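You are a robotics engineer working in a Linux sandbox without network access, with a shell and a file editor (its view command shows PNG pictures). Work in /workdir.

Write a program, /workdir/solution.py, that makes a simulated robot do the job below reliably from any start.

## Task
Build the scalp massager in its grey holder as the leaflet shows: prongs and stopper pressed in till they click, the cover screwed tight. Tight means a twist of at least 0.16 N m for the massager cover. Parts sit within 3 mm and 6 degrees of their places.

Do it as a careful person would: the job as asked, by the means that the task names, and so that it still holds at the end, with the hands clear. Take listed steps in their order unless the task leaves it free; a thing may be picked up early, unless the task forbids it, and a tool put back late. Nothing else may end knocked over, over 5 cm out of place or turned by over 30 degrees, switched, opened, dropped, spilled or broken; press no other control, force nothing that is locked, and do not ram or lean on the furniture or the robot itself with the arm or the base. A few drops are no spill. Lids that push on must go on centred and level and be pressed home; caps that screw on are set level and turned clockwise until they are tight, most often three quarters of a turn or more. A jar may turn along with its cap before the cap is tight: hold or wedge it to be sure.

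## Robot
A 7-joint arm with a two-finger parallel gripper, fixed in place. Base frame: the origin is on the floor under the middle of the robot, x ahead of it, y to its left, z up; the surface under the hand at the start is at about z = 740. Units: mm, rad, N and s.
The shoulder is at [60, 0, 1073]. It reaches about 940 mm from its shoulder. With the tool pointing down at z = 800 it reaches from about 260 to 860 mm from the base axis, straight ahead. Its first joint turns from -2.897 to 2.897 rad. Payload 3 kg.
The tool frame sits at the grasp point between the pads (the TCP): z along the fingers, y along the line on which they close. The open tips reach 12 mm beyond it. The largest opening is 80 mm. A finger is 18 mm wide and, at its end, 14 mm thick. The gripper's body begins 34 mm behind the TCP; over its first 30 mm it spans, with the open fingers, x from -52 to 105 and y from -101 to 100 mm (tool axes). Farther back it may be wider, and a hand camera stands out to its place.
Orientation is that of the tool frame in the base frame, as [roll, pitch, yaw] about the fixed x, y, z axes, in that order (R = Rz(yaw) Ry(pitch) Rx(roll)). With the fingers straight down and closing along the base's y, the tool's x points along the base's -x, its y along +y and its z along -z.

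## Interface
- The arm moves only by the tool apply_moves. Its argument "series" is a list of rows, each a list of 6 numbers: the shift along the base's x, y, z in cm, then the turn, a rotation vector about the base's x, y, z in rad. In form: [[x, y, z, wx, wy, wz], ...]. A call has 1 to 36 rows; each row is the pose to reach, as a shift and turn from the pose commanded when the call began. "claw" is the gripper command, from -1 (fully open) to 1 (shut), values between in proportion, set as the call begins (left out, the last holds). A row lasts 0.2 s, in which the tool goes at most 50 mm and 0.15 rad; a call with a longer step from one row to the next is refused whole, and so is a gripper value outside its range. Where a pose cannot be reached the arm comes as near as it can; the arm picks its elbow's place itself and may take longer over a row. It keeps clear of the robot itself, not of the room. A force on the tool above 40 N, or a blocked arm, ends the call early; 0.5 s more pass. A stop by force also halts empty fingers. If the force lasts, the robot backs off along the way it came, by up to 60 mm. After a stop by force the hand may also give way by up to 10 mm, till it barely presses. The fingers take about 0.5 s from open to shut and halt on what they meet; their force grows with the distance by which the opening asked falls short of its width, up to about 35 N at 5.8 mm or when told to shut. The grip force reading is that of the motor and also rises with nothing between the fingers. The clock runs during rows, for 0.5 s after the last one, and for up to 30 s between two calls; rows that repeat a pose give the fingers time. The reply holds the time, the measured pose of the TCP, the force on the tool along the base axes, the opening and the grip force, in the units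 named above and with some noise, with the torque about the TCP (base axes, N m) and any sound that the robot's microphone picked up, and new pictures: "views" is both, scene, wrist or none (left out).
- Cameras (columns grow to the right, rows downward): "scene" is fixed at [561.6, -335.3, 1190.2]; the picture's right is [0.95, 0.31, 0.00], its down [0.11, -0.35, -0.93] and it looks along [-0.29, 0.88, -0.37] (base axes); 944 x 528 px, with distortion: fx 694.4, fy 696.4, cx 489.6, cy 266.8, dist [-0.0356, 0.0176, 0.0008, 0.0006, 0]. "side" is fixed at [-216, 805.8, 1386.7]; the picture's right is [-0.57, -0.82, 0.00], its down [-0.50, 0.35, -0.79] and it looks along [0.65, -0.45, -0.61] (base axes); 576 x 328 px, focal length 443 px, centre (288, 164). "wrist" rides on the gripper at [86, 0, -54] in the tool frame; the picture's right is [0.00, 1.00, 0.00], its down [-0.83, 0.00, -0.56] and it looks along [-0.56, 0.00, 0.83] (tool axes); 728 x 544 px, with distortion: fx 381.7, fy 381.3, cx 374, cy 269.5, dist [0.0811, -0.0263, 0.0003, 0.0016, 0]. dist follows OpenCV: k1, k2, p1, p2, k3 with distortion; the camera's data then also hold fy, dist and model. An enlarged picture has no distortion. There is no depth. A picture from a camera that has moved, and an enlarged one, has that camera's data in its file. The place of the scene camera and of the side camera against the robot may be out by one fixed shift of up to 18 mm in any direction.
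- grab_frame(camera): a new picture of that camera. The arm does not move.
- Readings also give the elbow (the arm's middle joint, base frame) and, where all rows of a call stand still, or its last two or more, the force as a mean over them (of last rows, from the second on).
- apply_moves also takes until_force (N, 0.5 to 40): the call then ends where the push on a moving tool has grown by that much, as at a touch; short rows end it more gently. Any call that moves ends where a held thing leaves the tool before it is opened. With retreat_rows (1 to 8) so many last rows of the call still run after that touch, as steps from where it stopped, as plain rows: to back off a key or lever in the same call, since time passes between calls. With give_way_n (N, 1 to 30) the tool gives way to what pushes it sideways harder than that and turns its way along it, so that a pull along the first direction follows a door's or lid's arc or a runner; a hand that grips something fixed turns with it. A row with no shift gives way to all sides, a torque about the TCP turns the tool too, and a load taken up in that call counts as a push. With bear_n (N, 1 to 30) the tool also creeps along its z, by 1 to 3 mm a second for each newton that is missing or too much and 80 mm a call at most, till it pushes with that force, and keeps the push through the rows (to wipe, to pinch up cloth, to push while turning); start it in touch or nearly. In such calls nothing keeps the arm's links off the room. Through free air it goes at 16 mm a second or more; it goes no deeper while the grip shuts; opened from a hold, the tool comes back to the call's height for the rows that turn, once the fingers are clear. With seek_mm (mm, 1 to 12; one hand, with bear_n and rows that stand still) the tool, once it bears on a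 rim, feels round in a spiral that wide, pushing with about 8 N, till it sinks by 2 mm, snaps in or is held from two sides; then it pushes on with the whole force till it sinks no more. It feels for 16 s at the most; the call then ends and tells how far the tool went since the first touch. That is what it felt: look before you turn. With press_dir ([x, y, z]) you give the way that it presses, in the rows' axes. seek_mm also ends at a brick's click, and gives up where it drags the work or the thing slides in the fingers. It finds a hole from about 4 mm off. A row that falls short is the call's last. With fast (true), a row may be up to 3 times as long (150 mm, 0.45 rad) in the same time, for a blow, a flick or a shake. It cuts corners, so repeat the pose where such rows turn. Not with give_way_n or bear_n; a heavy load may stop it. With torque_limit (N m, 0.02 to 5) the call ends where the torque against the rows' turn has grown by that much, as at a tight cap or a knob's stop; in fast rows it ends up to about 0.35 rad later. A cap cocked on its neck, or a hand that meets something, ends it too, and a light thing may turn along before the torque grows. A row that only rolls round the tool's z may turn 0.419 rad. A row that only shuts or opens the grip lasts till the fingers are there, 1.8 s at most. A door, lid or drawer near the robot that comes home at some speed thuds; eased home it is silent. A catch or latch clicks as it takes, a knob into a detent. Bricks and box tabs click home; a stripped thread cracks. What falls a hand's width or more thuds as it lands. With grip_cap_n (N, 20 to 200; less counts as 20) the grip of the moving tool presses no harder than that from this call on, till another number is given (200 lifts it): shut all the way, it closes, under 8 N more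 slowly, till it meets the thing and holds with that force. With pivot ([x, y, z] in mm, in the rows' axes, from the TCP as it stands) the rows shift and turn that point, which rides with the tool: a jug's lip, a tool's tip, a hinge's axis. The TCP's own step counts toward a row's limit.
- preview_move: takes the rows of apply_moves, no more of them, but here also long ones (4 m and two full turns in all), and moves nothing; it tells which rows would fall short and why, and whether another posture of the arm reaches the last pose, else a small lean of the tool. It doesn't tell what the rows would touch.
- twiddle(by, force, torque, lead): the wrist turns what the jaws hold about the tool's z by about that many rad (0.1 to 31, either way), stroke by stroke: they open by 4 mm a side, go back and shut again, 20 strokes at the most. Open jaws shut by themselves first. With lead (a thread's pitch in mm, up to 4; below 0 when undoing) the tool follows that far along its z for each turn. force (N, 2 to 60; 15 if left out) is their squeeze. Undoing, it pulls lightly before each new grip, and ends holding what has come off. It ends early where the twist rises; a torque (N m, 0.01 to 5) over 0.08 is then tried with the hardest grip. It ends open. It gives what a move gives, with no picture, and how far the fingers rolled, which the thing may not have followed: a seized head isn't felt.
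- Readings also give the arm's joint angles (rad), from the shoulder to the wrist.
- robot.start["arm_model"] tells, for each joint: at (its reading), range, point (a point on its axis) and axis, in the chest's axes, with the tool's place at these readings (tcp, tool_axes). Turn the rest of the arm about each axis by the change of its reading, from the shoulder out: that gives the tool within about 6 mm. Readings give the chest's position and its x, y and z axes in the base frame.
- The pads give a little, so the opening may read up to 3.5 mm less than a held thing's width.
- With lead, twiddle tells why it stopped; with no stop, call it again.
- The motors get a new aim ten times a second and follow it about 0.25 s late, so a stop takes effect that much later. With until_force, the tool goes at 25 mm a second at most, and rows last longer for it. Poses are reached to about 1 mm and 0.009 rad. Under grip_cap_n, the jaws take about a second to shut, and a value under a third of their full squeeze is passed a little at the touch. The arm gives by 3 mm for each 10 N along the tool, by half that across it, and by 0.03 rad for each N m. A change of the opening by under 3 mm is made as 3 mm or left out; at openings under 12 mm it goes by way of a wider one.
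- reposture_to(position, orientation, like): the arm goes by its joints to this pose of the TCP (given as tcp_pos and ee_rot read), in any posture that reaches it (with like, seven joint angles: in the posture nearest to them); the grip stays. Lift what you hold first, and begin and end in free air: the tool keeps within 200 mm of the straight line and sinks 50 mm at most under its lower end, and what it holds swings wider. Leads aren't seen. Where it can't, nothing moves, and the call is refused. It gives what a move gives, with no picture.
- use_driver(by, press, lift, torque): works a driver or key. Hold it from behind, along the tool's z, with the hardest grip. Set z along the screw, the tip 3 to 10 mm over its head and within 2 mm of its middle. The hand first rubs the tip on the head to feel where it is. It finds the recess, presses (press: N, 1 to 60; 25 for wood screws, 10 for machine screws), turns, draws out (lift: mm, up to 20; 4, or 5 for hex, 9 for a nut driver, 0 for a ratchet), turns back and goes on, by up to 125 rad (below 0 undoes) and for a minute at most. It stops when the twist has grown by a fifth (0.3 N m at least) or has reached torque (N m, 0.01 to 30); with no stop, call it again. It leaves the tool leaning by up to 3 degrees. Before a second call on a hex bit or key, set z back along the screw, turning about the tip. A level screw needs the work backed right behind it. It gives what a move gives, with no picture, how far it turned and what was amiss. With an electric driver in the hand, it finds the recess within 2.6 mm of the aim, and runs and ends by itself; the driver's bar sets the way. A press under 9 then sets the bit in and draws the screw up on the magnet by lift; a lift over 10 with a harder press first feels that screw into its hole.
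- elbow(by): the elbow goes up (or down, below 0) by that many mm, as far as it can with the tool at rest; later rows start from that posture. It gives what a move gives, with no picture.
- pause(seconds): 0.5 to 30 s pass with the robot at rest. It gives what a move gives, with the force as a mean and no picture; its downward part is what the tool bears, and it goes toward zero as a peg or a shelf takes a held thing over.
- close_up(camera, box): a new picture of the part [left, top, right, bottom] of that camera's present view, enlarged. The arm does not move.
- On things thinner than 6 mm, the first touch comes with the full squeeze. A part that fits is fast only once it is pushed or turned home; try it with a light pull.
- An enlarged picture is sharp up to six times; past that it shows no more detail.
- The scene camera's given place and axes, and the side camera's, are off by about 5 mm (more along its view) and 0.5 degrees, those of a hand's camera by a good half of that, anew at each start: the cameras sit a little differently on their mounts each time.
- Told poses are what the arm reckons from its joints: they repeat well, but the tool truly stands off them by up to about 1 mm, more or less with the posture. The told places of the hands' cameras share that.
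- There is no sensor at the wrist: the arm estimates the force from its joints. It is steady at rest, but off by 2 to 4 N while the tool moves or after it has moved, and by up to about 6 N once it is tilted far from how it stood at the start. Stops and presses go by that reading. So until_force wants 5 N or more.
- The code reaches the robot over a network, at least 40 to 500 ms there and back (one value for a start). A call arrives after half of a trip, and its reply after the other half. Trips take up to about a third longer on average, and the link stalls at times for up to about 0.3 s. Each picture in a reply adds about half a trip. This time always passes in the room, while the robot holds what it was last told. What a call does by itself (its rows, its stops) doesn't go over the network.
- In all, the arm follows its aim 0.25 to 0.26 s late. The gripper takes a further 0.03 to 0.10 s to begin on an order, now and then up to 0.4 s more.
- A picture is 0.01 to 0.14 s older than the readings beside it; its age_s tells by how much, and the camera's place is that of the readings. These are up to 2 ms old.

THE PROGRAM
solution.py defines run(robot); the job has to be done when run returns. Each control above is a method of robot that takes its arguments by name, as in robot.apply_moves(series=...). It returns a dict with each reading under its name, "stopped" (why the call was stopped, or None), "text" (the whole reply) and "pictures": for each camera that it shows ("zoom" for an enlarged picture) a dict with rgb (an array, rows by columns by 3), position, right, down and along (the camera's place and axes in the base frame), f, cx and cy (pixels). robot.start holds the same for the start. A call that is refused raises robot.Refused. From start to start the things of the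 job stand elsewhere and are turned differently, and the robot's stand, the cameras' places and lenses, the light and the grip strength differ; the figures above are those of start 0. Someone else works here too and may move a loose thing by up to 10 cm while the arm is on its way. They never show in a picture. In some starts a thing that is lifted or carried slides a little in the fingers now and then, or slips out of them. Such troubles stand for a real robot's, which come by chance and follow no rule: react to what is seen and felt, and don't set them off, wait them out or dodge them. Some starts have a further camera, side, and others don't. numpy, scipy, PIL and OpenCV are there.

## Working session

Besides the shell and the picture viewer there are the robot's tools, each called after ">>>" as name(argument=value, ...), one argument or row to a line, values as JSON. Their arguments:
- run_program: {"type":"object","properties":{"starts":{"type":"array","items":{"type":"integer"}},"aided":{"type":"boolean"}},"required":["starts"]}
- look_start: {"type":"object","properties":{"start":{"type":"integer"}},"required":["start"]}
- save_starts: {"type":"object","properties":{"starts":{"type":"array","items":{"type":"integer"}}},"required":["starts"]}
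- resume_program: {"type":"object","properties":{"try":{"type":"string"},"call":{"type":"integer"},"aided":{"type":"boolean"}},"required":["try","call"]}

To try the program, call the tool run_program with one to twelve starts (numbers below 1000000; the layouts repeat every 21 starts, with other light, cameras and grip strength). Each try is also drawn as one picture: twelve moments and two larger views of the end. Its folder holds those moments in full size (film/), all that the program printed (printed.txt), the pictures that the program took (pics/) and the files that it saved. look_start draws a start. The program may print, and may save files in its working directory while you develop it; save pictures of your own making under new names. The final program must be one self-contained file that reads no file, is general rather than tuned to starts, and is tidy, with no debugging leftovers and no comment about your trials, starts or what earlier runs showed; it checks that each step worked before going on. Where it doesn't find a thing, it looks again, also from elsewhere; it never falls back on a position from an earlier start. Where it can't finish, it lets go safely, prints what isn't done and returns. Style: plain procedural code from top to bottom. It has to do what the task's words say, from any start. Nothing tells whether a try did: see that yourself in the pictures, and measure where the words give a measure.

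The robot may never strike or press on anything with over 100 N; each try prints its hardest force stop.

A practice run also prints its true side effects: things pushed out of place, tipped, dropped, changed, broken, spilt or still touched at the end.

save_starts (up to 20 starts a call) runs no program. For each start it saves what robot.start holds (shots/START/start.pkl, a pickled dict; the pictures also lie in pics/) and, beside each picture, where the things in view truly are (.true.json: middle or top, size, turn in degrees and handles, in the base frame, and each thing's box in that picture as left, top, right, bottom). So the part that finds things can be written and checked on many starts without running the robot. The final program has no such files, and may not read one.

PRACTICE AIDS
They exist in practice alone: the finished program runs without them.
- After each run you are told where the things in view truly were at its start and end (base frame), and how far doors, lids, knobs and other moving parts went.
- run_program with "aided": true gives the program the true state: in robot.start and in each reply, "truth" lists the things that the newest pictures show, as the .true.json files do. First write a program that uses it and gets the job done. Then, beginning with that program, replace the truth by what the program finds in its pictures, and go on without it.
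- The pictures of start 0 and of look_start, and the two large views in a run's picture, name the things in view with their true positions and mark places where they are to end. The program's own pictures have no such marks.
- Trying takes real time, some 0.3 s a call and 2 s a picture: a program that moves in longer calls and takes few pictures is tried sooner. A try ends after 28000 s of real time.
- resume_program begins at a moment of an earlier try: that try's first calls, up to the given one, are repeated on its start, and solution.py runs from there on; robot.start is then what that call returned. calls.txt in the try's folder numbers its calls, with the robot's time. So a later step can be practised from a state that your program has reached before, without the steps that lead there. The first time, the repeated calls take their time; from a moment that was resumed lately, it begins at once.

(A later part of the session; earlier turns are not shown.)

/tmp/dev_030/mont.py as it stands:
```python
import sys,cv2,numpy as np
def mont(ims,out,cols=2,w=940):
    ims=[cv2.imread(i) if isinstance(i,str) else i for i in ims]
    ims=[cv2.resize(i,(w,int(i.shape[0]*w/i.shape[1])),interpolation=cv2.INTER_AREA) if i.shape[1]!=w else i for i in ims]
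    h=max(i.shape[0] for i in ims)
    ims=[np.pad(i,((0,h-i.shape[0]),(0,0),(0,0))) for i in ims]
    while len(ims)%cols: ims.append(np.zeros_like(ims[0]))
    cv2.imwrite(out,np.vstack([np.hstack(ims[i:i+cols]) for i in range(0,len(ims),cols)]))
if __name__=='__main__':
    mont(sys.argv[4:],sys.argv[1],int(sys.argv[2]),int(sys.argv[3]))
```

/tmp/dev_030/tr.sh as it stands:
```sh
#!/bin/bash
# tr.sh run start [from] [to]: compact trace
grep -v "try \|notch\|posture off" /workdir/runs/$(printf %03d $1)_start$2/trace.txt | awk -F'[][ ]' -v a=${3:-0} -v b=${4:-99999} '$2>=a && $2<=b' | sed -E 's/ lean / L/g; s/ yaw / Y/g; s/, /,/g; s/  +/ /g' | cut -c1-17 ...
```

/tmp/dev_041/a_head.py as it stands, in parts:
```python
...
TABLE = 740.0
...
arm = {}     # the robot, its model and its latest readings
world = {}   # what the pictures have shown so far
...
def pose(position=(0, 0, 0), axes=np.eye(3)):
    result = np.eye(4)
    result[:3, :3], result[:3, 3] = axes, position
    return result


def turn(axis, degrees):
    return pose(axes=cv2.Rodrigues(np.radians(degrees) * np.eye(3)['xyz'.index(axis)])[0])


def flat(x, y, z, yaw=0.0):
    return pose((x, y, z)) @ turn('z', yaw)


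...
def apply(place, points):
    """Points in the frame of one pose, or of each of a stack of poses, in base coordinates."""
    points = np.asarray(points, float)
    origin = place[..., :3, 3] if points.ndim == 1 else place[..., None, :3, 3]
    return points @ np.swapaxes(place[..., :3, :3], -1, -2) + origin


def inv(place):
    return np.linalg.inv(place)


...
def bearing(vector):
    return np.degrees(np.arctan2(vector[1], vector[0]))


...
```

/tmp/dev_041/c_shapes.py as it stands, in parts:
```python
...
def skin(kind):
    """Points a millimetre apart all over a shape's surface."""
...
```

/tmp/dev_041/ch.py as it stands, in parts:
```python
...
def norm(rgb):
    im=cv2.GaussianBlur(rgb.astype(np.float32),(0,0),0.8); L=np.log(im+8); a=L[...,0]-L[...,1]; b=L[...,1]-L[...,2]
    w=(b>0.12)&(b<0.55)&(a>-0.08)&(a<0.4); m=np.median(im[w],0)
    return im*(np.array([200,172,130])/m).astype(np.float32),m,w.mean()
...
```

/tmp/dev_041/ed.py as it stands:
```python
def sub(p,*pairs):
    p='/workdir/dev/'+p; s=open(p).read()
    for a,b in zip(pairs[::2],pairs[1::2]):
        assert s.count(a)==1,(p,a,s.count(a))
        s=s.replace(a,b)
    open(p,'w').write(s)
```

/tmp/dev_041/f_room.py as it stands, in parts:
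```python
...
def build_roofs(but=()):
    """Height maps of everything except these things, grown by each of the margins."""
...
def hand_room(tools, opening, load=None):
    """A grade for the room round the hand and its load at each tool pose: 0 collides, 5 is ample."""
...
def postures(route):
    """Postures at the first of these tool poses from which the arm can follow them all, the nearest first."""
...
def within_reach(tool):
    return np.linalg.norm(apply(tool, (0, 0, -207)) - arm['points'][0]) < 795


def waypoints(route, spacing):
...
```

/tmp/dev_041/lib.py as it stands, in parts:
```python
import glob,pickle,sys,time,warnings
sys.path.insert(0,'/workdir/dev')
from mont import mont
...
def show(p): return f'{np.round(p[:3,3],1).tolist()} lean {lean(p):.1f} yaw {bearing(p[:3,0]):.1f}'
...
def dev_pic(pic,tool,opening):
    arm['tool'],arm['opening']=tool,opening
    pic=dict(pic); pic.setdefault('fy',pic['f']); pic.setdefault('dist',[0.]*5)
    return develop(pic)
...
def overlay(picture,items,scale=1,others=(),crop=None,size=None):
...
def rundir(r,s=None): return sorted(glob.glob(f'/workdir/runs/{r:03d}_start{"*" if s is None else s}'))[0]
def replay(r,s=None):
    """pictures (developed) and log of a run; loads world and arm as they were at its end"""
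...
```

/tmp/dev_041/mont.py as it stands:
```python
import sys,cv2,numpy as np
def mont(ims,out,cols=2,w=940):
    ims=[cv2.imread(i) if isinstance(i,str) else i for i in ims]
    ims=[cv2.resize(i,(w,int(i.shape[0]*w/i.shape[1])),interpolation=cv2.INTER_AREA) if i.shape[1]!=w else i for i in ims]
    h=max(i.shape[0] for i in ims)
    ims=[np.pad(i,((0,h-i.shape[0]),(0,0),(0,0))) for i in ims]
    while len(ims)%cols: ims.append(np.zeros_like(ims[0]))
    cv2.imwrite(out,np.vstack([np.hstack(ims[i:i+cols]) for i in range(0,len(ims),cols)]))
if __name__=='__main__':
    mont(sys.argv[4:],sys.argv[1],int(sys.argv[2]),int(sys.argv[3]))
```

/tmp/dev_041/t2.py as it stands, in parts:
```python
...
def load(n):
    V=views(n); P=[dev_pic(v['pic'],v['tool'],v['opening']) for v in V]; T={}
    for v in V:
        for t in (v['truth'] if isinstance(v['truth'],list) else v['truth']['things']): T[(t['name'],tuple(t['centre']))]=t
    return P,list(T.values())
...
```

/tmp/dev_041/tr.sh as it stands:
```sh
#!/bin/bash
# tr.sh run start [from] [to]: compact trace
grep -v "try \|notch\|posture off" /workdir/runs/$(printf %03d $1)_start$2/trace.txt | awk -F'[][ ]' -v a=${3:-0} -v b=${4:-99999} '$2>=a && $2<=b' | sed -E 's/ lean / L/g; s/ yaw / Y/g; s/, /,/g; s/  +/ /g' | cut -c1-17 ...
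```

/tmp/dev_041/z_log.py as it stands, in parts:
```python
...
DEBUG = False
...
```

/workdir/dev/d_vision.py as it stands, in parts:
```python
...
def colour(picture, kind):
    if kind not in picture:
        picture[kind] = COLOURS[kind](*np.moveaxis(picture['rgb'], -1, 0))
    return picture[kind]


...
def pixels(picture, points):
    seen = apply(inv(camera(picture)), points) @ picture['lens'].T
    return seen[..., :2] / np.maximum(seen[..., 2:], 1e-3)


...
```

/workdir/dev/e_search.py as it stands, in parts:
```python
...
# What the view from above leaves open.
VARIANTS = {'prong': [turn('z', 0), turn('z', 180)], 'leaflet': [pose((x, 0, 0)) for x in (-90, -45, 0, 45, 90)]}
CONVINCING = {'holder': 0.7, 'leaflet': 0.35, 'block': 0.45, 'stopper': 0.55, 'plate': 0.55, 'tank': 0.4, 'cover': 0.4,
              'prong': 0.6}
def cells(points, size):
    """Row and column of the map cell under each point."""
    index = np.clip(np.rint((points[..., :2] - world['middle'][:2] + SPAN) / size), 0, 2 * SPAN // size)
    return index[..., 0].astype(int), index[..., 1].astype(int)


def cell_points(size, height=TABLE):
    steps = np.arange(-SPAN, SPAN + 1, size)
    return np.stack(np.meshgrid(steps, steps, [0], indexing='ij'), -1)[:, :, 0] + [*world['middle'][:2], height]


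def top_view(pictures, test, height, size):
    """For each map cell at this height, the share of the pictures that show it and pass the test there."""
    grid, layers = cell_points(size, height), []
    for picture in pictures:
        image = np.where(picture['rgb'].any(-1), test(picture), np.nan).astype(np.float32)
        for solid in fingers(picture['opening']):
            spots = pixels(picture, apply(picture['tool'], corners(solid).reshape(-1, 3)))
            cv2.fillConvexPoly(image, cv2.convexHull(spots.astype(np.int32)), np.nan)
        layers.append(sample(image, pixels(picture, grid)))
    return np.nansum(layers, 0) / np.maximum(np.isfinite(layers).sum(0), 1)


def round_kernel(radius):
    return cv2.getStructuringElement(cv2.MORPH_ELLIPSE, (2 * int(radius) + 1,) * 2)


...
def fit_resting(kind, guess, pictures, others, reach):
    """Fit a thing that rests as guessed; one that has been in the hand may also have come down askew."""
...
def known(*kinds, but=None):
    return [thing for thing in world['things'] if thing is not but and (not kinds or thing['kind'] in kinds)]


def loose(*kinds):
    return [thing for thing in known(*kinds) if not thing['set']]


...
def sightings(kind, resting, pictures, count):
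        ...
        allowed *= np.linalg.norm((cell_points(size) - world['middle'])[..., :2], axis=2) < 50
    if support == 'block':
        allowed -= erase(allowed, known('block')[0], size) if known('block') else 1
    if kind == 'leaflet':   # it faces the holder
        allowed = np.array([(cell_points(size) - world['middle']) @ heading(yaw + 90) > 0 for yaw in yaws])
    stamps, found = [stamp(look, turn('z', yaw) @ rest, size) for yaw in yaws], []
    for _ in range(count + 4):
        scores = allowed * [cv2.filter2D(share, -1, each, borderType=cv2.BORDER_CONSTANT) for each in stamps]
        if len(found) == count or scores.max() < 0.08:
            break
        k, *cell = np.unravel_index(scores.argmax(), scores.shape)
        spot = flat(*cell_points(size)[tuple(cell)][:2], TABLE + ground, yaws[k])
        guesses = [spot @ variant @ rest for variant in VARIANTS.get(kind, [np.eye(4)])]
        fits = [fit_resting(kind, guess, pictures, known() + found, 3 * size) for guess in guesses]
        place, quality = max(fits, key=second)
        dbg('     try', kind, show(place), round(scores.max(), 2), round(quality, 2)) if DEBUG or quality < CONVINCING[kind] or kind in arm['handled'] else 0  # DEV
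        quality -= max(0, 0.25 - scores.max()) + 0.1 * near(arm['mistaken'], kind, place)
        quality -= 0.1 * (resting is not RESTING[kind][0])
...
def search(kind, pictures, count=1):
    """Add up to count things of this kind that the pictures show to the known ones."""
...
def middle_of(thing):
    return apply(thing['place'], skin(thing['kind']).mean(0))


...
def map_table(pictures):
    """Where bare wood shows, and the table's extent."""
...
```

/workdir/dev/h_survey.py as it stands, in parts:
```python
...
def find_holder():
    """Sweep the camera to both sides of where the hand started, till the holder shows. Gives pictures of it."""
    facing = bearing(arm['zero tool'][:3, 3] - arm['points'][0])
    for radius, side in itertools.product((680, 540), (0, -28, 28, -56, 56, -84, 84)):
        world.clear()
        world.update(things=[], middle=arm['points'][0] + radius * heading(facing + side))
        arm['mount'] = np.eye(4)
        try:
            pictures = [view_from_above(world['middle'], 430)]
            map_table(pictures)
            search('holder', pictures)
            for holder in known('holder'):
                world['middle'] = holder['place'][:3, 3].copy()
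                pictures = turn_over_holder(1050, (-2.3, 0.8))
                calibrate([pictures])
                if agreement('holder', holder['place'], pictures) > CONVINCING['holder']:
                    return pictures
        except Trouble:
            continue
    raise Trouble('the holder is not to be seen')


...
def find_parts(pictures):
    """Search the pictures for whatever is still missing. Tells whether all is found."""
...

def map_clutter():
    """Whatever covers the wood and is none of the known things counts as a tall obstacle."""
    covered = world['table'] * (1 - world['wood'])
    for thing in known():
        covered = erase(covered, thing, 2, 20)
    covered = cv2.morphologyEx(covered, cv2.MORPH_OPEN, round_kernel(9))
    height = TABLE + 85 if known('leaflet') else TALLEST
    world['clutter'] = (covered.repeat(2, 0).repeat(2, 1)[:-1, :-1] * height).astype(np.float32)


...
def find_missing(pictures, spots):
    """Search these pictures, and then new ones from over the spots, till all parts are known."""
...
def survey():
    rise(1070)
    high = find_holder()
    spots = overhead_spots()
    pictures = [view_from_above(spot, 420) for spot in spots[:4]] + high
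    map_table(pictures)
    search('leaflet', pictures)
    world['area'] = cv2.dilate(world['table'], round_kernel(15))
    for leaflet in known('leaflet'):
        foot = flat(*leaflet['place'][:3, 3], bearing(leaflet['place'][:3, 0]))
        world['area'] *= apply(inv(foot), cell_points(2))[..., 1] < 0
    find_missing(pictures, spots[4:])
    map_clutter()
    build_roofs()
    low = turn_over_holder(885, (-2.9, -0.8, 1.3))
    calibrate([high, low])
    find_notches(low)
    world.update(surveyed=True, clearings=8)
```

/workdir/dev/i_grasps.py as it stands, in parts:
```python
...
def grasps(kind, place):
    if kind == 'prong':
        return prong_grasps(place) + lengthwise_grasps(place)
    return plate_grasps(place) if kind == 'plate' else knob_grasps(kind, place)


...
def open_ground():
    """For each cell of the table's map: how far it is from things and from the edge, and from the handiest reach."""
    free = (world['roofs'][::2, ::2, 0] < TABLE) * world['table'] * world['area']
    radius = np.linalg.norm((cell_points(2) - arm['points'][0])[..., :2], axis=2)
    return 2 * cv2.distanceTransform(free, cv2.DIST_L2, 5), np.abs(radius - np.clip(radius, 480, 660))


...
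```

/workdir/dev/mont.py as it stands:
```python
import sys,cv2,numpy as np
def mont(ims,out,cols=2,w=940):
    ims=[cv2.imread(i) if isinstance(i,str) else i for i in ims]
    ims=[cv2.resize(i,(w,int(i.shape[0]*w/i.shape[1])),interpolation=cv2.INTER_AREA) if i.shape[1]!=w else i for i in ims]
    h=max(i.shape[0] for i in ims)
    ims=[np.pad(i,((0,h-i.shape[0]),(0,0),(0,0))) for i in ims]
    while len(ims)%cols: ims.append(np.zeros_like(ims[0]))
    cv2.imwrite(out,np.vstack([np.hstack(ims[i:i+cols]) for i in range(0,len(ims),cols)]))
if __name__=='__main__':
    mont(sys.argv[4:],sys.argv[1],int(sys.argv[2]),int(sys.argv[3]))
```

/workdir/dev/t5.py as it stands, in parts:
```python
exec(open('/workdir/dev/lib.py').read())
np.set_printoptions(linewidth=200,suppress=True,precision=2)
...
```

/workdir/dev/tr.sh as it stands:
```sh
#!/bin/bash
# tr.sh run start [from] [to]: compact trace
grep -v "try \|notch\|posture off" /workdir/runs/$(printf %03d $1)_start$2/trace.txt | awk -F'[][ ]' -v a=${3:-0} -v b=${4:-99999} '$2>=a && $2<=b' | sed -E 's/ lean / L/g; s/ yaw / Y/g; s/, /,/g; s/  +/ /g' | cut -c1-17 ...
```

```bash
cd /workdir; grep "try prong" runs/044_start26/trace.txt | head -30; echo; dev/tr.sh 42 19 | grep -i "move aside\|shove\|fetch\|TROUBLE"; echo; dev/tr.sh 44 40 | grep -i "move aside\|shove\|fetch\|TROUBLE"| head -14; cat > /tmp/u2.py <<'E'
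import sys; sys.path.insert(0,'/workdir/dev')
exec(open('/workdir/dev/lib.py').read())
ims=[]
for s,ks in ((26,(3,4,5,6)),(40,(4,5,6,7))):
    P=replay(44,s)
    for k,p in enumerate(P[:14]): print(s,k,p['log']['by'],[ (np.round(t['place'][:2,3]).tolist(),round(t.get('quality',0),2)) for t in p['log']['things'] if t['kind']=='prong'])
    th=P[13]['log']['things']
    ims+= [overlay(P[k],[(t['kind'],t['place']) for t in th if t['kind']=='prong'],0.65) for k in ks]
cv2.imwrite('/tmp/o.png',np.vstack([np.hstack(ims[:4]),np.hstack(ims[4:])]))
E
python3 /tmp/u2.py
```

```text
[32 p12] fetch plate [189.6,712.5,739.7] L0.0 Y125.2 (0,0) 5 28
[36 p13] TROUBLE place_plate the plate is no longer where it was
[44 p16] fetch plate [232.3,792.7,739.7] L0.0 Y130.3 (180,0) 5 28
[57 p19] TROUBLE place_plate the plate has slid in the fingers
[68 p21] fetch plate [239.4,636.1,740.0] L0.0 Y-150.0 (0,0) 5 28
[96 p26] fetch prong [460.9,370.0,747.0] L83.1 Y28.4 (1,38) 4 25
[130 p31] move aside prong [376.0,573.7,747.0] L83.1 Y-141.4 (-1,0) 3 23 3.0
[150 p34] fetch prong [231.2,635.9,746.9] L83.0 Y180.0 (1,38) 5 25
[189 p39] move aside prong [500.7,501.5,747.0] L83.1 Y55.8 (1,-14) 5 27 3.5
[208 p42] fetch prong [510.4,436.2,746.9] L83.0 Y-30.0 (1,38) 4 25
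[242 p47] shove [360.8,664.3,747.0] L83.1 Y56.1 True 3 5.4 [-23. 29. 0.] => [354.1,670.2,747.0] L83.1 Y11.1
[257 p49] move aside prong [361.0,664.5,747.0] L83.1 Y51.1 (-1,-28) 4 25 7.9
[277 p52] fetch prong [232.3,638.6,746.9] L83.0 Y150.0 (1,38) 5 25
[314 p57] move aside prong [707.9,567.8,747.0] L83.1 Y158.7 (1,32) 3 29 10.5
[337 p60] fetch prong [234.5,643.0,746.9] L83.0 Y120.0 (1,38) 5 25
[372 p65] fetch tank [405.9,749.5,740.0] L0.0 Y-0.8 15 5 43
[403 p70] fetch cover [576.9,574.4,739.5] L0.0 Y-0.2 0 5 65
[441 p75] fetch stopper [404.1,425.7,779.4] L0.0 Y-0.5 0 2 43

[34 p13] fetch plate [190.7,712.2,740.1] L0.0 Y125.2 (0,0) 5 28
[59 p18] fetch prong [461.9,368.6,747.0] L83.1 Y28.5 (1,38) 4 25
[90 p23] move aside prong [377.7,573.2,747.0] L83.1 Y-141.3 (-1,0) 3 23 3.0
[108 p26] fetch prong [229.4,635.2,746.9] L83.0 Y180.0 (1,38) 5 25
[143 p31] move aside prong [501.8,500.3,747.0] L83.1 Y56.1 (1,-14) 5 27 3.5
[156 p33] TROUBLE place_prong the prong has slipped out of the fingers
[163 p35] move aside prong [510.4,488.8,747.0] L83.1 Y63.4 (1,0) 4 23 2.0
[182 p38] fetch prong [233.9,643.5,746.9] L83.0 Y120.0 (1,38) 5 25
[218 p43] shove [362.2,663.6,747.0] L83.1 Y55.9 True 4 5.0 [-16. 33. 0.] => [360.7,673.3,747.0] L83.1 Y11.8
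[235 p45] move aside prong [357.1,671.7,747.0] L83.1 Y50.8 (-1,-28) 4 25 7.9
[256 p48] fetch prong [190.8,657.0,746.9] L83.0 Y180.0 (1,38) 5 25
[292 p53] TROUBLE place_prong the prong cannot be taken where it lies
[298 p55] TROUBLE place_prong the prong cannot be taken where it lies
[304 p57] TROUBLE place_prong the prong cannot be taken where it lies
26 0 ['survey', 'find_holder', 'view_from_above'] []
26 1 ['survey', 'find_holder', 'turn_over_holder'] []
26 2 ['survey', 'find_holder', 'turn_over_holder'] []
26 3 ['work', 'survey', 'view_from_above'] []
26 4 ['work', 'survey', 'view_from_above'] []
26 5 ['work', 'survey', 'view_from_above'] []
26 6 ['work', 'survey', 'view_from_above'] []
26 7 ['work', 'survey', 'turn_over_holder'] [([595.0, 338.0], np.float64(0.98)), ([510.0, 268.0], np.float64(0.96)), ([607.0, 403.0], np.float64(0.95)), ([337.0, 337.0], np.float64(0.92)), ([743.0, 793.0], np.float64(0.68))]
26 8 ['work', 'survey', 'turn_over_holder'] [([595.0, 338.0], np.float64(0.98)), ([510.0, 268.0], np.float64(0.96)), ([607.0, 403.0], np.float64(0.95)), ([337.0, 337.0], np.float64(0.92)), ([743.0, 793.0], np.float64(0.68))]
26 9 ['work', 'survey', 'turn_over_holder'] [([595.0, 338.0], np.float64(0.98)), ([510.0, 268.0], np.float64(0.96)), ([607.0, 403.0], np.float64(0.95)), ([337.0, 337.0], np.float64(0.92)), ([743.0, 793.0], np.float64(0.68))]
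26 10 ['clear_holder', 'review', 'view_from_above'] [([595.0, 338.0], np.float64(0.98)), ([510.0, 268.0], np.float64(0.96)), ([607.0, 403.0], np.float64(0.95)), ([337.0, 337.0], np.float64(0.92)), ([743.0, 793.0], np.float64(0.68))]
26 11 ['place_plate', 'review', 'view_from_above'] [([595.0, 338.0], np.float64(0.98)), ([510.0, 268.0], np.float64(0.96)), ([607.0, 403.0], np.float64(0.95)), ([337.0, 337.0], np.float64(0.92)), ([743.0, 793.0], np.float64(0.68))]
26 12 ['fetch', 'review', 'view_from_above'] [([595.0, 338.0], np.float64(0.98)), ([510.0, 268.0], np.float64(0.96)), ([607.0, 403.0], np.float64(0.95)), ([337.0, 337.0], np.float64(0.92)), ([743.0, 793.0], np.float64(0.68))]
26 13 ['take', 'line_up', 'look_closely'] [([595.0, 338.0], np.float64(0.98)), ([510.0, 268.0], np.float64(0.96)), ([607.0, 403.0], np.float64(0.95)), ([337.0, 337.0], np.float64(0.92)), ([743.0, 793.0], np.float64(0.68))]
40 0 ['survey', 'find_holder', 'view_from_above'] []
40 1 ['survey', 'find_holder', 'view_from_above'] []
40 2 ['survey', 'find_holder', 'turn_over_holder'] []
40 3 ['survey', 'find_holder', 'turn_over_holder'] []
40 4 ['work', 'survey', 'view_from_above'] []
40 5 ['work', 'survey', 'view_from_above'] []
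40 6 ['work', 'survey', 'view_from_above'] []
40 7 ['work', 'survey', 'view_from_above'] []
40 8 ['work', 'survey', 'turn_over_holder'] [([462.0, 369.0], np.float64(0.96)), ([502.0, 500.0], np.float64(0.96)), ([378.0, 573.0], np.float64(0.95)), ([362.0, 664.0], np.float64(0.94)), ([709.0, 566.0], np.float64(0.93))]
40 9 ['work', 'survey', 'turn_over_holder'] [([462.0, 369.0], np.float64(0.96)), ([502.0, 500.0], np.float64(0.96)), ([378.0, 573.0], np.float64(0.95)), ([362.0, 664.0], np.float64(0.94)), ([709.0, 566.0], np.float64(0.93))]
40 10 ['work', 'survey', 'turn_over_holder'] [([462.0, 369.0], np.float64(0.96)), ([502.0, 500.0], np.float64(0.96)), ([378.0, 573.0], np.float64(0.95)), ([362.0, 664.0], np.float64(0.94)), ([709.0, 566.0], np.float64(0.93))]
40 11 ['clear_holder', 'review', 'view_from_above'] [([462.0, 369.0], np.float64(0.96)), ([502.0, 500.0], np.float64(0.96)), ([378.0, 573.0], np.float64(0.95)), ([362.0, 664.0], np.float64(0.94)), ([709.0, 566.0], np.float64(0.93))]
40 12 ['place_plate', 'review', 'view_from_above'] [([462.0, 369.0], np.float64(0.96)), ([502.0, 500.0], np.float64(0.96)), ([378.0, 573.0], np.float64(0.95)), ([362.0, 664.0], np.float64(0.94)), ([709.0, 566.0], np.float64(0.93))]
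40 13 ['fetch', 'review', 'view_from_above'] [([462.0, 369.0], np.float64(0.96)), ([502.0, 500.0], np.float64(0.96)), ([378.0, 573.0], np.float64(0.95)), ([362.0, 664.0], np.float64(0.94)), ([709.0, 566.0], np.float64(0.93))]
```

View /tmp/o.png

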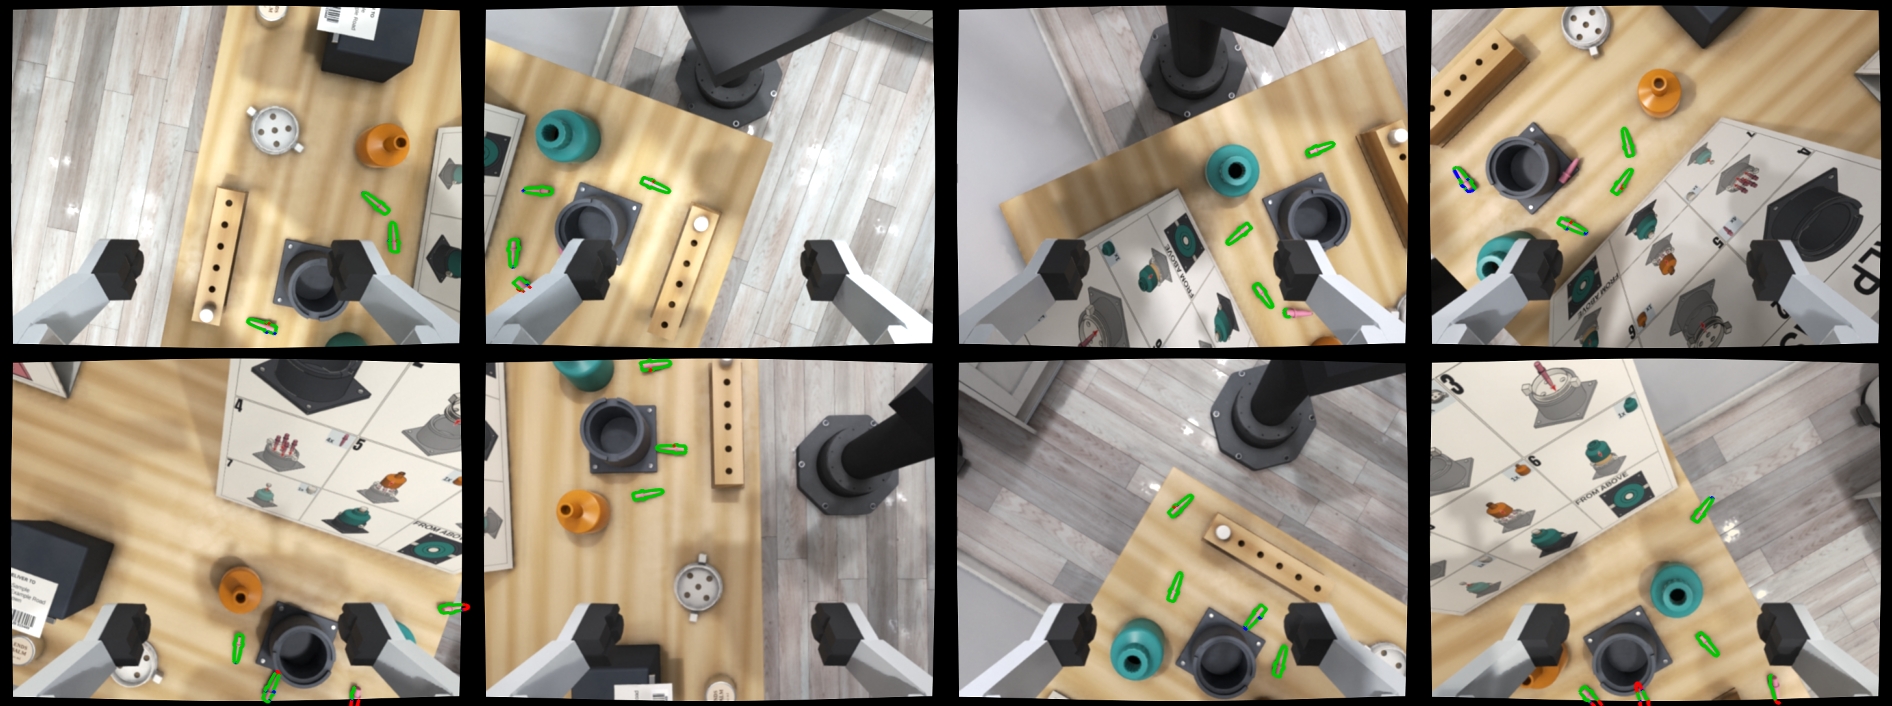

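```bash
cd /workdir; cat > /tmp/u3.py <<'E'
import sys; sys.path.insert(0,'/workdir/dev')
exec(open('/workdir/dev/lib.py').read())
ims=[]
for r,s in ((42,19),(44,40)):
    P=replay(r,s); arm['opening']=0; arm['failed']=[]
    k=[i for i,p in enumerate(P) if any(t['kind']=='prong' and t['place'][0,3]>690 for t in p['log']['things'])][-2]
    world['things']=P[k]['log']['things']; arm['joints']=P[k]['log']['joints']
    for t in known(): print(t['kind'],show(t['place']),t.get('quality'))
    p=[t for t in loose('prong') if t['place'][0,3]>690][0]
    build_roofs(but=[p])
    G=[g for g in grasps('prong',p['place']) if within_reach(g['route'][-1])]
    gr=np.array([hand_room(g['route'][-1][None],g['opening'])[0] for g in G])
    print(len(G),np.bincount(gr))
    n=0;m=0
    for g,q in zip(G,gr):
        if q>=1:
            q2=hand_room(waypoints(g['route'],6),g['opening']).min()
            if q2>=1:
                m+=1
                f=postures(waypoints(g['route'],45))
                if len(f): n+=1; print(g['family'],q2,round(g['cost'],1),end='; ')
    print('\n',m,n)
    h=world['roofs'][...,0]; im=np.clip((h-700)/310*255,0,255).astype(np.uint8); im=cv2.applyColorMap(im,cv2.COLORMAP_JET)
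    for u in np.array(cells(apply(p['place'],skin('prong')),1)).T: im[tuple(u)]=255
    ims.append(im[150:900,150:900])
cv2.imwrite('/tmp/o.png',np.hstack(ims))
E
python3 /tmp/u3.py
```

```text
holder [451.3, 623.0, 740.0] lean 0.0 yaw 135.1 0.9390243902439024
leaflet [586.5, 760.6, 741.2] lean 27.0 yaw -43.6 0.848414539829853
block [331.5, 496.8, 739.6] lean 0.0 yaw -44.7 1.0
cover [576.9, 574.4, 739.5] lean 0.0 yaw -0.2 0.7737430167597765
tank [405.9, 749.5, 740.0] lean 0.0 yaw -0.8 0.9251269035532995
stopper [404.1, 425.7, 779.4] lean 0.0 yaw -0.5 0.558282208588957
prong [707.9, 567.8, 747.0] lean 83.1 yaw 158.7 0.8854166666666666
plate [451.7, 624.1, 783.6] lean 0.0 yaw -45.1 None
prong [450.9, 623.2, 788.3] lean 0.0 yaw -45.4 None
prong [474.3, 623.3, 789.0] lean 0.0 yaw -45.5 None
prong [450.3, 646.8, 788.2] lean 0.0 yaw -44.8 None
prong [428.6, 624.0, 788.7] lean 0.0 yaw -45.1 None
46 [44  1  0  1]
(1, 32) 3 8.5; 
 2 1
holder [452.7, 622.1, 740.0] lean 0.0 yaw 135.1 1.0
leaflet [494.9, 847.9, 741.8] lean 27.0 yaw -43.6 0.4800601956358164
block [332.5, 496.1, 739.7] lean 0.0 yaw -44.7 1.0
cover [578.1, 573.7, 739.7] lean 0.0 yaw 0.4 0.7557980900409277
tank [407.5, 748.9, 739.8] lean 0.0 yaw 0.7 0.9569074778200254
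stopper [404.7, 424.2, 779.2] lean 0.0 yaw -1.0 0.5878787878787879
prong [708.8, 566.4, 747.0] lean 83.1 yaw 158.5 0.9285714285714286
plate [454.6, 622.6, 783.3] lean 0.0 yaw 135.2 None
prong [452.3, 622.1, 789.0] lean 0.0 yaw 135.2 None
prong [431.2, 623.3, 788.6] lean 0.0 yaw 135.1 None
prong [453.2, 600.5, 788.6] lean 0.0 yaw 134.9 None
prong [477.3, 622.4, 789.1] lean 0.0 yaw 135.0 None
46 [46]

 0 0
```

View /tmp/o.png

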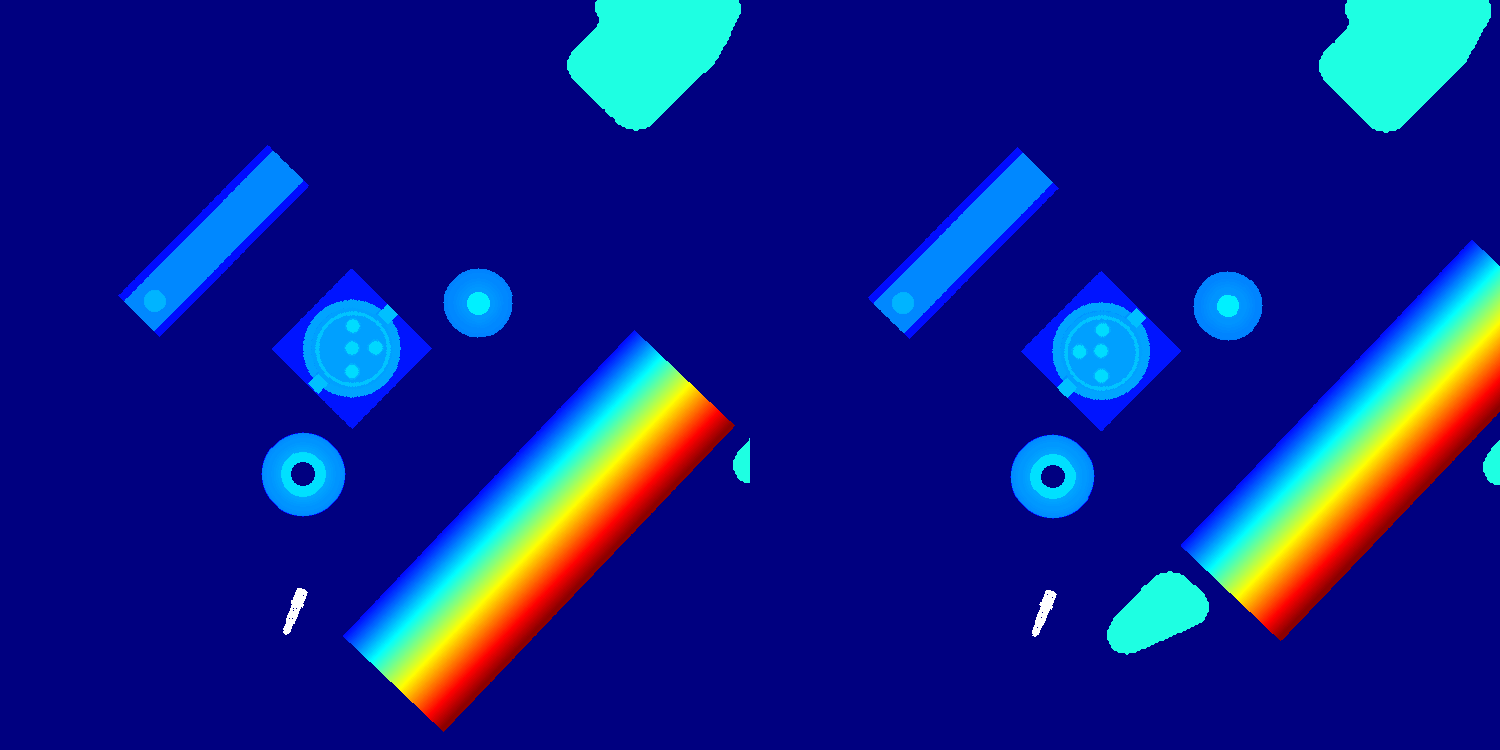

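```bash
cd /workdir; cat dev/t6.py; ls runs | awk -F_ '{print $1}' | uniq -c | tail -22 | tr '\n' ' '; for d in runs/0{2,3,4}*; do [ -f $d/state.pkl ] && echo -n "$(basename $d) "; done; cat > /tmp/u4.py <<'E'
import sys; sys.path.insert(0,'/workdir/dev')
exec(open('/workdir/dev/lib.py').read())
P=replay(44,26)
t=[t for t in P[8]['log']['things'] if t['kind']=='prong' and t['place'][1,3]>700][0]
ims=[]
for k in range(7):
    u=pixels(P[k],t['place'][:3,3]); print(k,u.round())
    if 0<u[0]<728 and 0<u[1]<544: ims.append(overlay(P[k],[('prong',t['place'])],crop=4,size=400))
cv2.imwrite('/tmp/o.png',np.hstack(ims))
E
python3 /tmp/u4.py
```

```text
__name__='x'
exec(open('/workdir/dev/t2.py').read())
import io,contextlib
for n in map(int,sys.argv[1:]):
    P,T=load(n); P=P[1:]
    arm['mount']=np.eye(4); world.clear(); world['things']=[]; world['middle']=camera(P[0])[:3,3]
    o=io.StringIO()
    with contextlib.redirect_stdout(o):
        map_table(P[:1]); search('holder',P[:1]); world['middle']=known()[0]['place'][:3,3].copy(); calibrate([[p] for p in P]); map_table(P); search('leaflet',P); world['area']=cv2.dilate(world['table'],round_kernel(15))
        for leaflet in known('leaflet'): world['area'] *= apply(inv(flat(*leaflet['place'][:3, 3], bearing(leaflet['place'][:3, 0]))), cell_points(2))[..., 1] < 0
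        ok=find_parts(P); map_clutter()
    h=known()[0]
    if abs(np.cos(np.radians(bearing(h['place'][:3,0])-bearing(known('block')[0]['place'][:3,0]))))<.7: h['place']=h['place']@turn('z',90)
    pickle.dump((dict(world),arm['mount']),open(f'/tmp/c{n}.pkl','wb'))
    print(n,ok," ".join(x["kind"][:2]+str(int(100*agreement(x["kind"],x["place"],P,known(but=x)))) for x in known()),[l.strip() for l in o.getvalue().splitlines() if 'try' in l and 'leaf' not in l])
      1 023       1 024       6 025       1 026       1 027       1 028       6 029       6 030       1 031       1 032       1 033       1 034       1 035       1 036       4 037       1 038       1 039       1 040       6 041       6 042       1 043       6 044 020_start7 021_start2 021_start7 021_start8 025_start10 025_start11 025_start2 025_start3 025_start4 025_start8 026_start8 027_start8 028_start8 029_start0 029_start1 029_start12 029_start17 029_start6 029_start8 030_start0 030_start1 030_start12 030_start17 030_start6 030_start8 032_start0 034_start0 035_start12 036_start0 037_start12 037_start5 037_start8 037_start9 038_start5 039_start5 040_start5 041_start12 041_start13 041_start14 041_start5 041_start8 041_start9 042_start15 042_start16 042_start18 042_start19 042_start21 042_start4 043_start15 044_start22 044_start23 044_start26 044_start36 044_start37 044_start40 0 [710. 211.]
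1 [700. 344.]
2 [-530. -439.]
3 [487. -56.]
4 [121. 804.]
5 [817. 717.]
6 [ 454. -138.]
```

View /tmp/o.png

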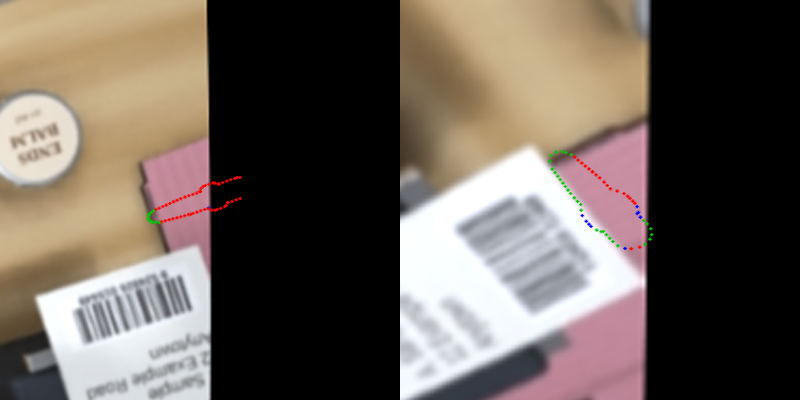

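```bash
cd /workdir; python3 - <<'E'
exec(open('/workdir/dev/ed.py').read())
sub('e_search.py', """[pose((x, 0, 0)) for x in (-90, -45, 0, 45, 90)]}""", """[pose((x, 0, 0)) for x in range(-160, 161, 40)]}""",
"""        if len(found) == count or scores.max() < 0.08:
            break""", """        if sum(thing['quality'] > CONVINCING[kind] + 0.2 for thing in found) == count or scores.max() < 0.08:
            break""")
sub('h_survey.py', """    world['area'] = cv2.dilate(world['table'], round_kernel(15))
""", """    world['area'] = cv2.dilate(world['table'], round_kernel(15)) * (from_shoulder() < 980)
""")
sub('e_search.py', """def top_view(""", """def from_shoulder():
    \"\"\"How far each cell of the table's map is from the arm's first axis.\"\"\"
    return np.linalg.norm((cell_points(2) - arm['points'][0])[..., :2], axis=2)


def top_view(""")
sub('i_grasps.py', """    radius = np.linalg.norm((cell_points(2) - arm['points'][0])[..., :2], axis=2)
""", """    radius = from_shoulder()
""")
E
cat dev/ed.py; ls shots/5 shots/5/pics; python3 -c "
import json;d=json.load(open('/workdir/shots/5/pics/000_scene.true.json'));print(str(d)[:900])"
```

```text
def sub(p,*pairs):
    p='/workdir/dev/'+p; s=open(p).read()
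    for a,b in zip(pairs[::2],pairs[1::2]):
        assert s.count(a)==1,(p,a,s.count(a))
        s=s.replace(a,b)
    open(p,'w').write(s)
shots/5:
pics
start.pkl

shots/5/pics:
000_scene.json
000_scene.png
000_scene.true.json
000_side.json
000_side.png
000_side.true.json
000_wrist.json
000_wrist.png
000_wrist.true.json
{'time_s': 0.0, 'things': [{'name': 'prong plate', 'centre': [531.0, 602.0, 747.0], 'size': [112.0, 81.0, 15.0], 'yaw': -71.0, 'tilt': 0, 'foot_top_z': [740.0, 755.0], 'box': [376, 397, 460, 459]}, {'name': 'oil tank', 'centre': [657.0, 485.0, 776.0], 'size': [68.0, 68.0, 72.0], 'yaw': -82.0, 'tilt': 0, 'foot_top_z': [740.0, 812.0], 'box': [279, 324, 343, 400]}, {'name': 'roller prong', 'centre': [604.0, 410.0, 746.0], 'size': [14.0, 14.0, 49.0], 'yaw': 171.0, 'tilt': 83, 'foot_top_z': [734.0, 758.0], 'box': [360, 348, 373, 370]}, {'name': 'roller prong', 'centre': [331.0, 343.0, 746.0], 'size': [14.0, 14.0, 49.0], 'yaw': -165.0, 'tilt': 83, 'foot_top_z': [734.0, 758.0], 'box': [561, 331, 585, 345]}, {'name': 'roller prong', 'centre': [599.0, 344.0, 746.0], 'size': [14.0, 14.0, 49.0], 'yaw': -8.0, 'tilt': 83, 'foot_top_z': [734.0, 758.0], 'box': [365, 333, 391, 352]}, {'name': 'roller pr
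```

```bash
cd /workdir; python3 - <<'E'
exec(open('/workdir/dev/ed.py').read())
s=open('/workdir/dev/h_survey.py').read()
a=s.index("    map_table(pictures)\n    search('leaflet'"); b=s.index("    find_missing(pictures, spots[4:])")
body=s[a:b]
s=s[:a]+"    map_area(pictures)\n"+s[b:]
s=s.replace("def map_clutter():", 'def map_area(pictures):\n    """Where the parts may lie: on the table, within reach, and in front of the leaflet."""\n'+body+"\n\ndef map_clutter():")
open('/workdir/dev/h_survey.py','w').write(s)
E
cat > dev/t10.py <<'E'
# offline regression of the survey on recorded runs
import sys; sys.path.insert(0,'/workdir/dev')
exec(open('/workdir/dev/lib.py').read())
dbg=lambda *a:None
def truth(n):
    T={}
    for f in glob.glob(f'/workdir/shots/{n%21}/pics/*.true.json'):
        for t in json.load(open(f))['things']: T[(t['name'],*t['centre'])]=t
    return list(T.values())
NAMES={'prong':'prong','plate':'plate','tank':'tank','cover':'cover','stopper':'stopper'}
def first_pictures(r,s):
    d=rundir(r,s); st=pickle.load(open(d+'/state.pkl','rb')); arm.update(st['arm']); world.clear(); world.update(st['world'])
    files=sorted(glob.glob(d+'/pics/*_wrist.png'),key=lambda f:int(os.path.basename(f).split('_')[0])); files=files[len(files)-len(st['log']):]; P=[]
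    for f,l in list(zip(files,st['log']))[:16]:
        j=json.load(open(f[:-4]+'.json')); j['rgb']=np.array(Image.open(f).convert('RGB')); p=dev_pic(j,l['tool'],l['opening']); p['log']=l; P.append(p)
    return P
for a in sys.argv[1:]:
    r,s=map(int,a.split('_start'))
    P=first_pictures(r,s)
    V=[p for p in P if p['log']['by'][-2:]==['survey','view_from_above']]; H=[p for p in P if p['log']['by'][-2:]==['find_holder','turn_over_holder']][-2:]
    if not V: continue
    arm['mount']=V[0]['log']['mount']; hold=[dict(t) for t in V[0]['log']['things'] if t['kind']=='holder']
    mid=world['middle']; world.clear(); world.update(things=hold,middle=mid); arm.update(handled=set(),mistaken=[],missed=[],failed=[])
    t0=time.time(); pics=V+H; map_area(pics); ok=find_parts(pics); map_clutter()
    T=truth(s); out=[]
    for t in known():
        if t['kind'] in NAMES:
            c=[np.linalg.norm((middle_of(t)-x['centre'])[:2]) for x in T if x['name'].endswith(t['kind'])]
            d=min(c,default=999)
            if d>14 or t['quality']<.7 and t['kind']=='prong': out.append(f"{t['kind']} {middle_of(t)[:2].round()} q{t['quality']:.2f} off {d:.0f}")
    L=known('leaflet')
    lf=''
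    if L:
        foot=flat(*L[0]['place'][:3,3],bearing(L[0]['place'][:3,0])); lf=f"{apply(inv(foot),hold[0]['place'][:3,3])[:2].round()} q{L[0]['quality']:.2f}"
    print(a,s%21,ok,len(known('prong')),lf,out,round(time.time()-t0),flush=True)
E
L=$(cd runs; ls -d 025_* 029_* 030_* 037_* 041_* 042_* 044_*); A=$(echo $L | tr ' ' '\n' | awk 'NR%2==0'); B=$(echo $L | tr ' ' '\n' | awk 'NR%2==1'); export OMP_NUM_THREADS=1; (timeout 560 python3 dev/t10.py $A > /tmp/a.txt 2>&1 &  timeout 560 python3 dev/t10.py $B > /tmp/b.txt 2>&1; wait); cat /tmp/a.txt /tmp/b.txt | sort -k2 -n
```

```text
029_start0 0 True 5 [ 118. -173.] q0.76 [] 18
030_start0 0 True 5 [ 118. -172.] q0.77 [] 18
042_start21 0 True 5 [ 119. -173.] q0.73 [] 16
029_start1 1 True 5 [ 101. -181.] q0.79 ['prong [801. -19.] q0.91 off 82'] 17
030_start1 1 True 5 [ 101. -181.] q0.79 ['prong [801. -20.] q0.92 off 82'] 18
044_start22 1 True 5 [ 101. -181.] q0.79 ['prong [800. -18.] q0.95 off 80', 'prong [ 886. -122.] q0.65 off 6'] 17
025_start2 2 True 5 [  50. -179.] q0.78 [] 11
044_start23 2 True 5 [  50. -179.] q0.80 [] 18
025_start3 3 True 5 [ 123. -172.] q0.70 [] 13
025_start4 4 False 4  [] 18
042_start4 4 True 5 [  36. -169.] q0.72 [] 20
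037_start5 5 True 5 [  71. -172.] q0.69 [] 18
041_start5 5 False 5 [  70. -172.] q0.69 [] 16
044_start26 5 True 5 [  72. -173.] q0.66 [] 17
029_start6 6 False 5 [ -10. -193.] q0.79 [] 18
030_start6 6 False 5 [  -9. -193.] q0.83 [] 18
025_start8 8 True 5 [ -16. -181.] q0.81 [] 12
029_start8 8 True 5 [ -15. -182.] q0.79 [] 18
030_start8 8 True 5 [ -15. -182.] q0.79 [] 18
037_start8 8 True 5 [ -15. -182.] q0.77 [] 15
041_start8 8 True 5 [ -15. -182.] q0.79 [] 15
037_start9 9 True 5 [  91. -161.] q0.69 [] 16
041_start9 9 True 5 [  91. -161.] q0.70 [] 16
025_start10 10 True 5 [  95. -186.] q0.89 [] 11
025_start11 11 False 4 [ 125. -175.] q0.70 [] 11
029_start12 12 True 5 [ 121. -171.] q0.85 [] 18
030_start12 12 True 5 [ 121. -171.] q0.84 [] 18
037_start12 12 True 5 [ 121. -171.] q0.83 [] 16
041_start12 12 True 5 [ 120. -171.] q0.84 [] 15
041_start13 13 True 5 [  83. -176.] q0.83 [] 16
041_start14 14 True 5 [  45. -179.] q0.80 [] 15
042_start15 15 True 5 [  16. -180.] q0.81 [] 16
044_start36 15 True 5 [  16. -182.] q0.83 [] 17
042_start16 16 True 5 [  -8. -196.] q0.86 [] 16
044_start37 16 True 5 [  -9. -196.] q0.87 [] 16
029_start17 17 True 5 [ -21. -187.] q0.84 [] 18
030_start17 17 True 5 [ -21. -187.] q0.84 [] 17
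042_start18 18 True 5 [  65. -193.] q0.84 [] 16
042_start19 19 True 5 [  -3. -193.] q0.85 [] 17
044_start40 19 True 5 [  85. -193.] q0.54 [] 57
```

```bash
cd /workdir; cat > /tmp/u5.py <<'E'
import sys; sys.argv=sys.argv[:1]
exec(open('/workdir/dev/t10.py').read())
dbg=print; DEBUG=True
ims=[]
for r,s in ((44,40),(25,4)):
    P=first_pictures(r,s)
    V=[p for p in P if p['log']['by'][-2:]==['survey','view_from_above']]; H=[p for p in P if p['log']['by'][-2:]==['find_holder','turn_over_holder']][-2:]
    arm['mount']=V[0]['log']['mount']; hold=[dict(t) for t in V[0]['log']['things'] if t['kind']=='holder']
    mid=world['middle']; world.clear(); world.update(things=hold,middle=mid); arm.update(handled=set(),mistaken=[],missed=[],failed=[])
    pics=V+H; map_area(pics); print(len(V),len(H),show(hold[0]['place']))
    L=flat(586.5,760.6,741.2,-43.6)@turn('x',-27) if s==40 else np.eye(4)
    print(fit_resting('leaflet',L,pics,known('holder'),8)[1])
    ims.append(np.hstack([overlay(p,[('leaflet',L)]*(s==40),0.4) for p in pics[:6]]))
    share = top_view(pics, lambda picture: colour(picture, 'leaflet') > 0, TABLE, 8)*world['table'][::4,::4]
    cv2.imwrite(f'/tmp/sh{s}.png',cv2.resize((share*255).astype(np.uint8),None,fx=3,fy=3))
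w=max(i.shape[1] for i in ims)
ims.append(np.hstack([cv2.imread(f'/tmp/sh{s}.png') for s in (40,4)]))
cv2.imwrite('/tmp/o.png',np.vstack([np.pad(i,((0,0),(0,w-i.shape[1]),(0,0))) for i in ims]))
E
python3 /tmp/u5.py
```

```text
     try leaflet [524.4, 819.9, 741.9] lean 27.0 yaw -43.7 0.71 0.54
     try leaflet [174.4, 1018.3, 740.0] lean 27.0 yaw 99.3 0.4 0.06
     try leaflet [650.6, 737.0, 740.2] lean 27.0 yaw -127.0 0.17 0.07
     try leaflet [506.4, 805.6, 739.2] lean 27.0 yaw -94.4 0.12 0.07
     try leaflet [153.8, 1039.9, 740.0] lean 27.0 yaw 96.0 0.09 0.15
4 2 [452.9, 621.8, 740.0] lean 0.0 yaw 45.1
0.8382913806254767
     try leaflet [572.9, 1032.0, 739.9] lean 27.0 yaw 92.0 0.54 0.26
     try leaflet [491.9, 812.7, 740.1] lean 27.0 yaw 88.0 0.37 0.2
4 0 [720.9, 671.2, 740.0] lean 0.0 yaw 9.1
0.0
```

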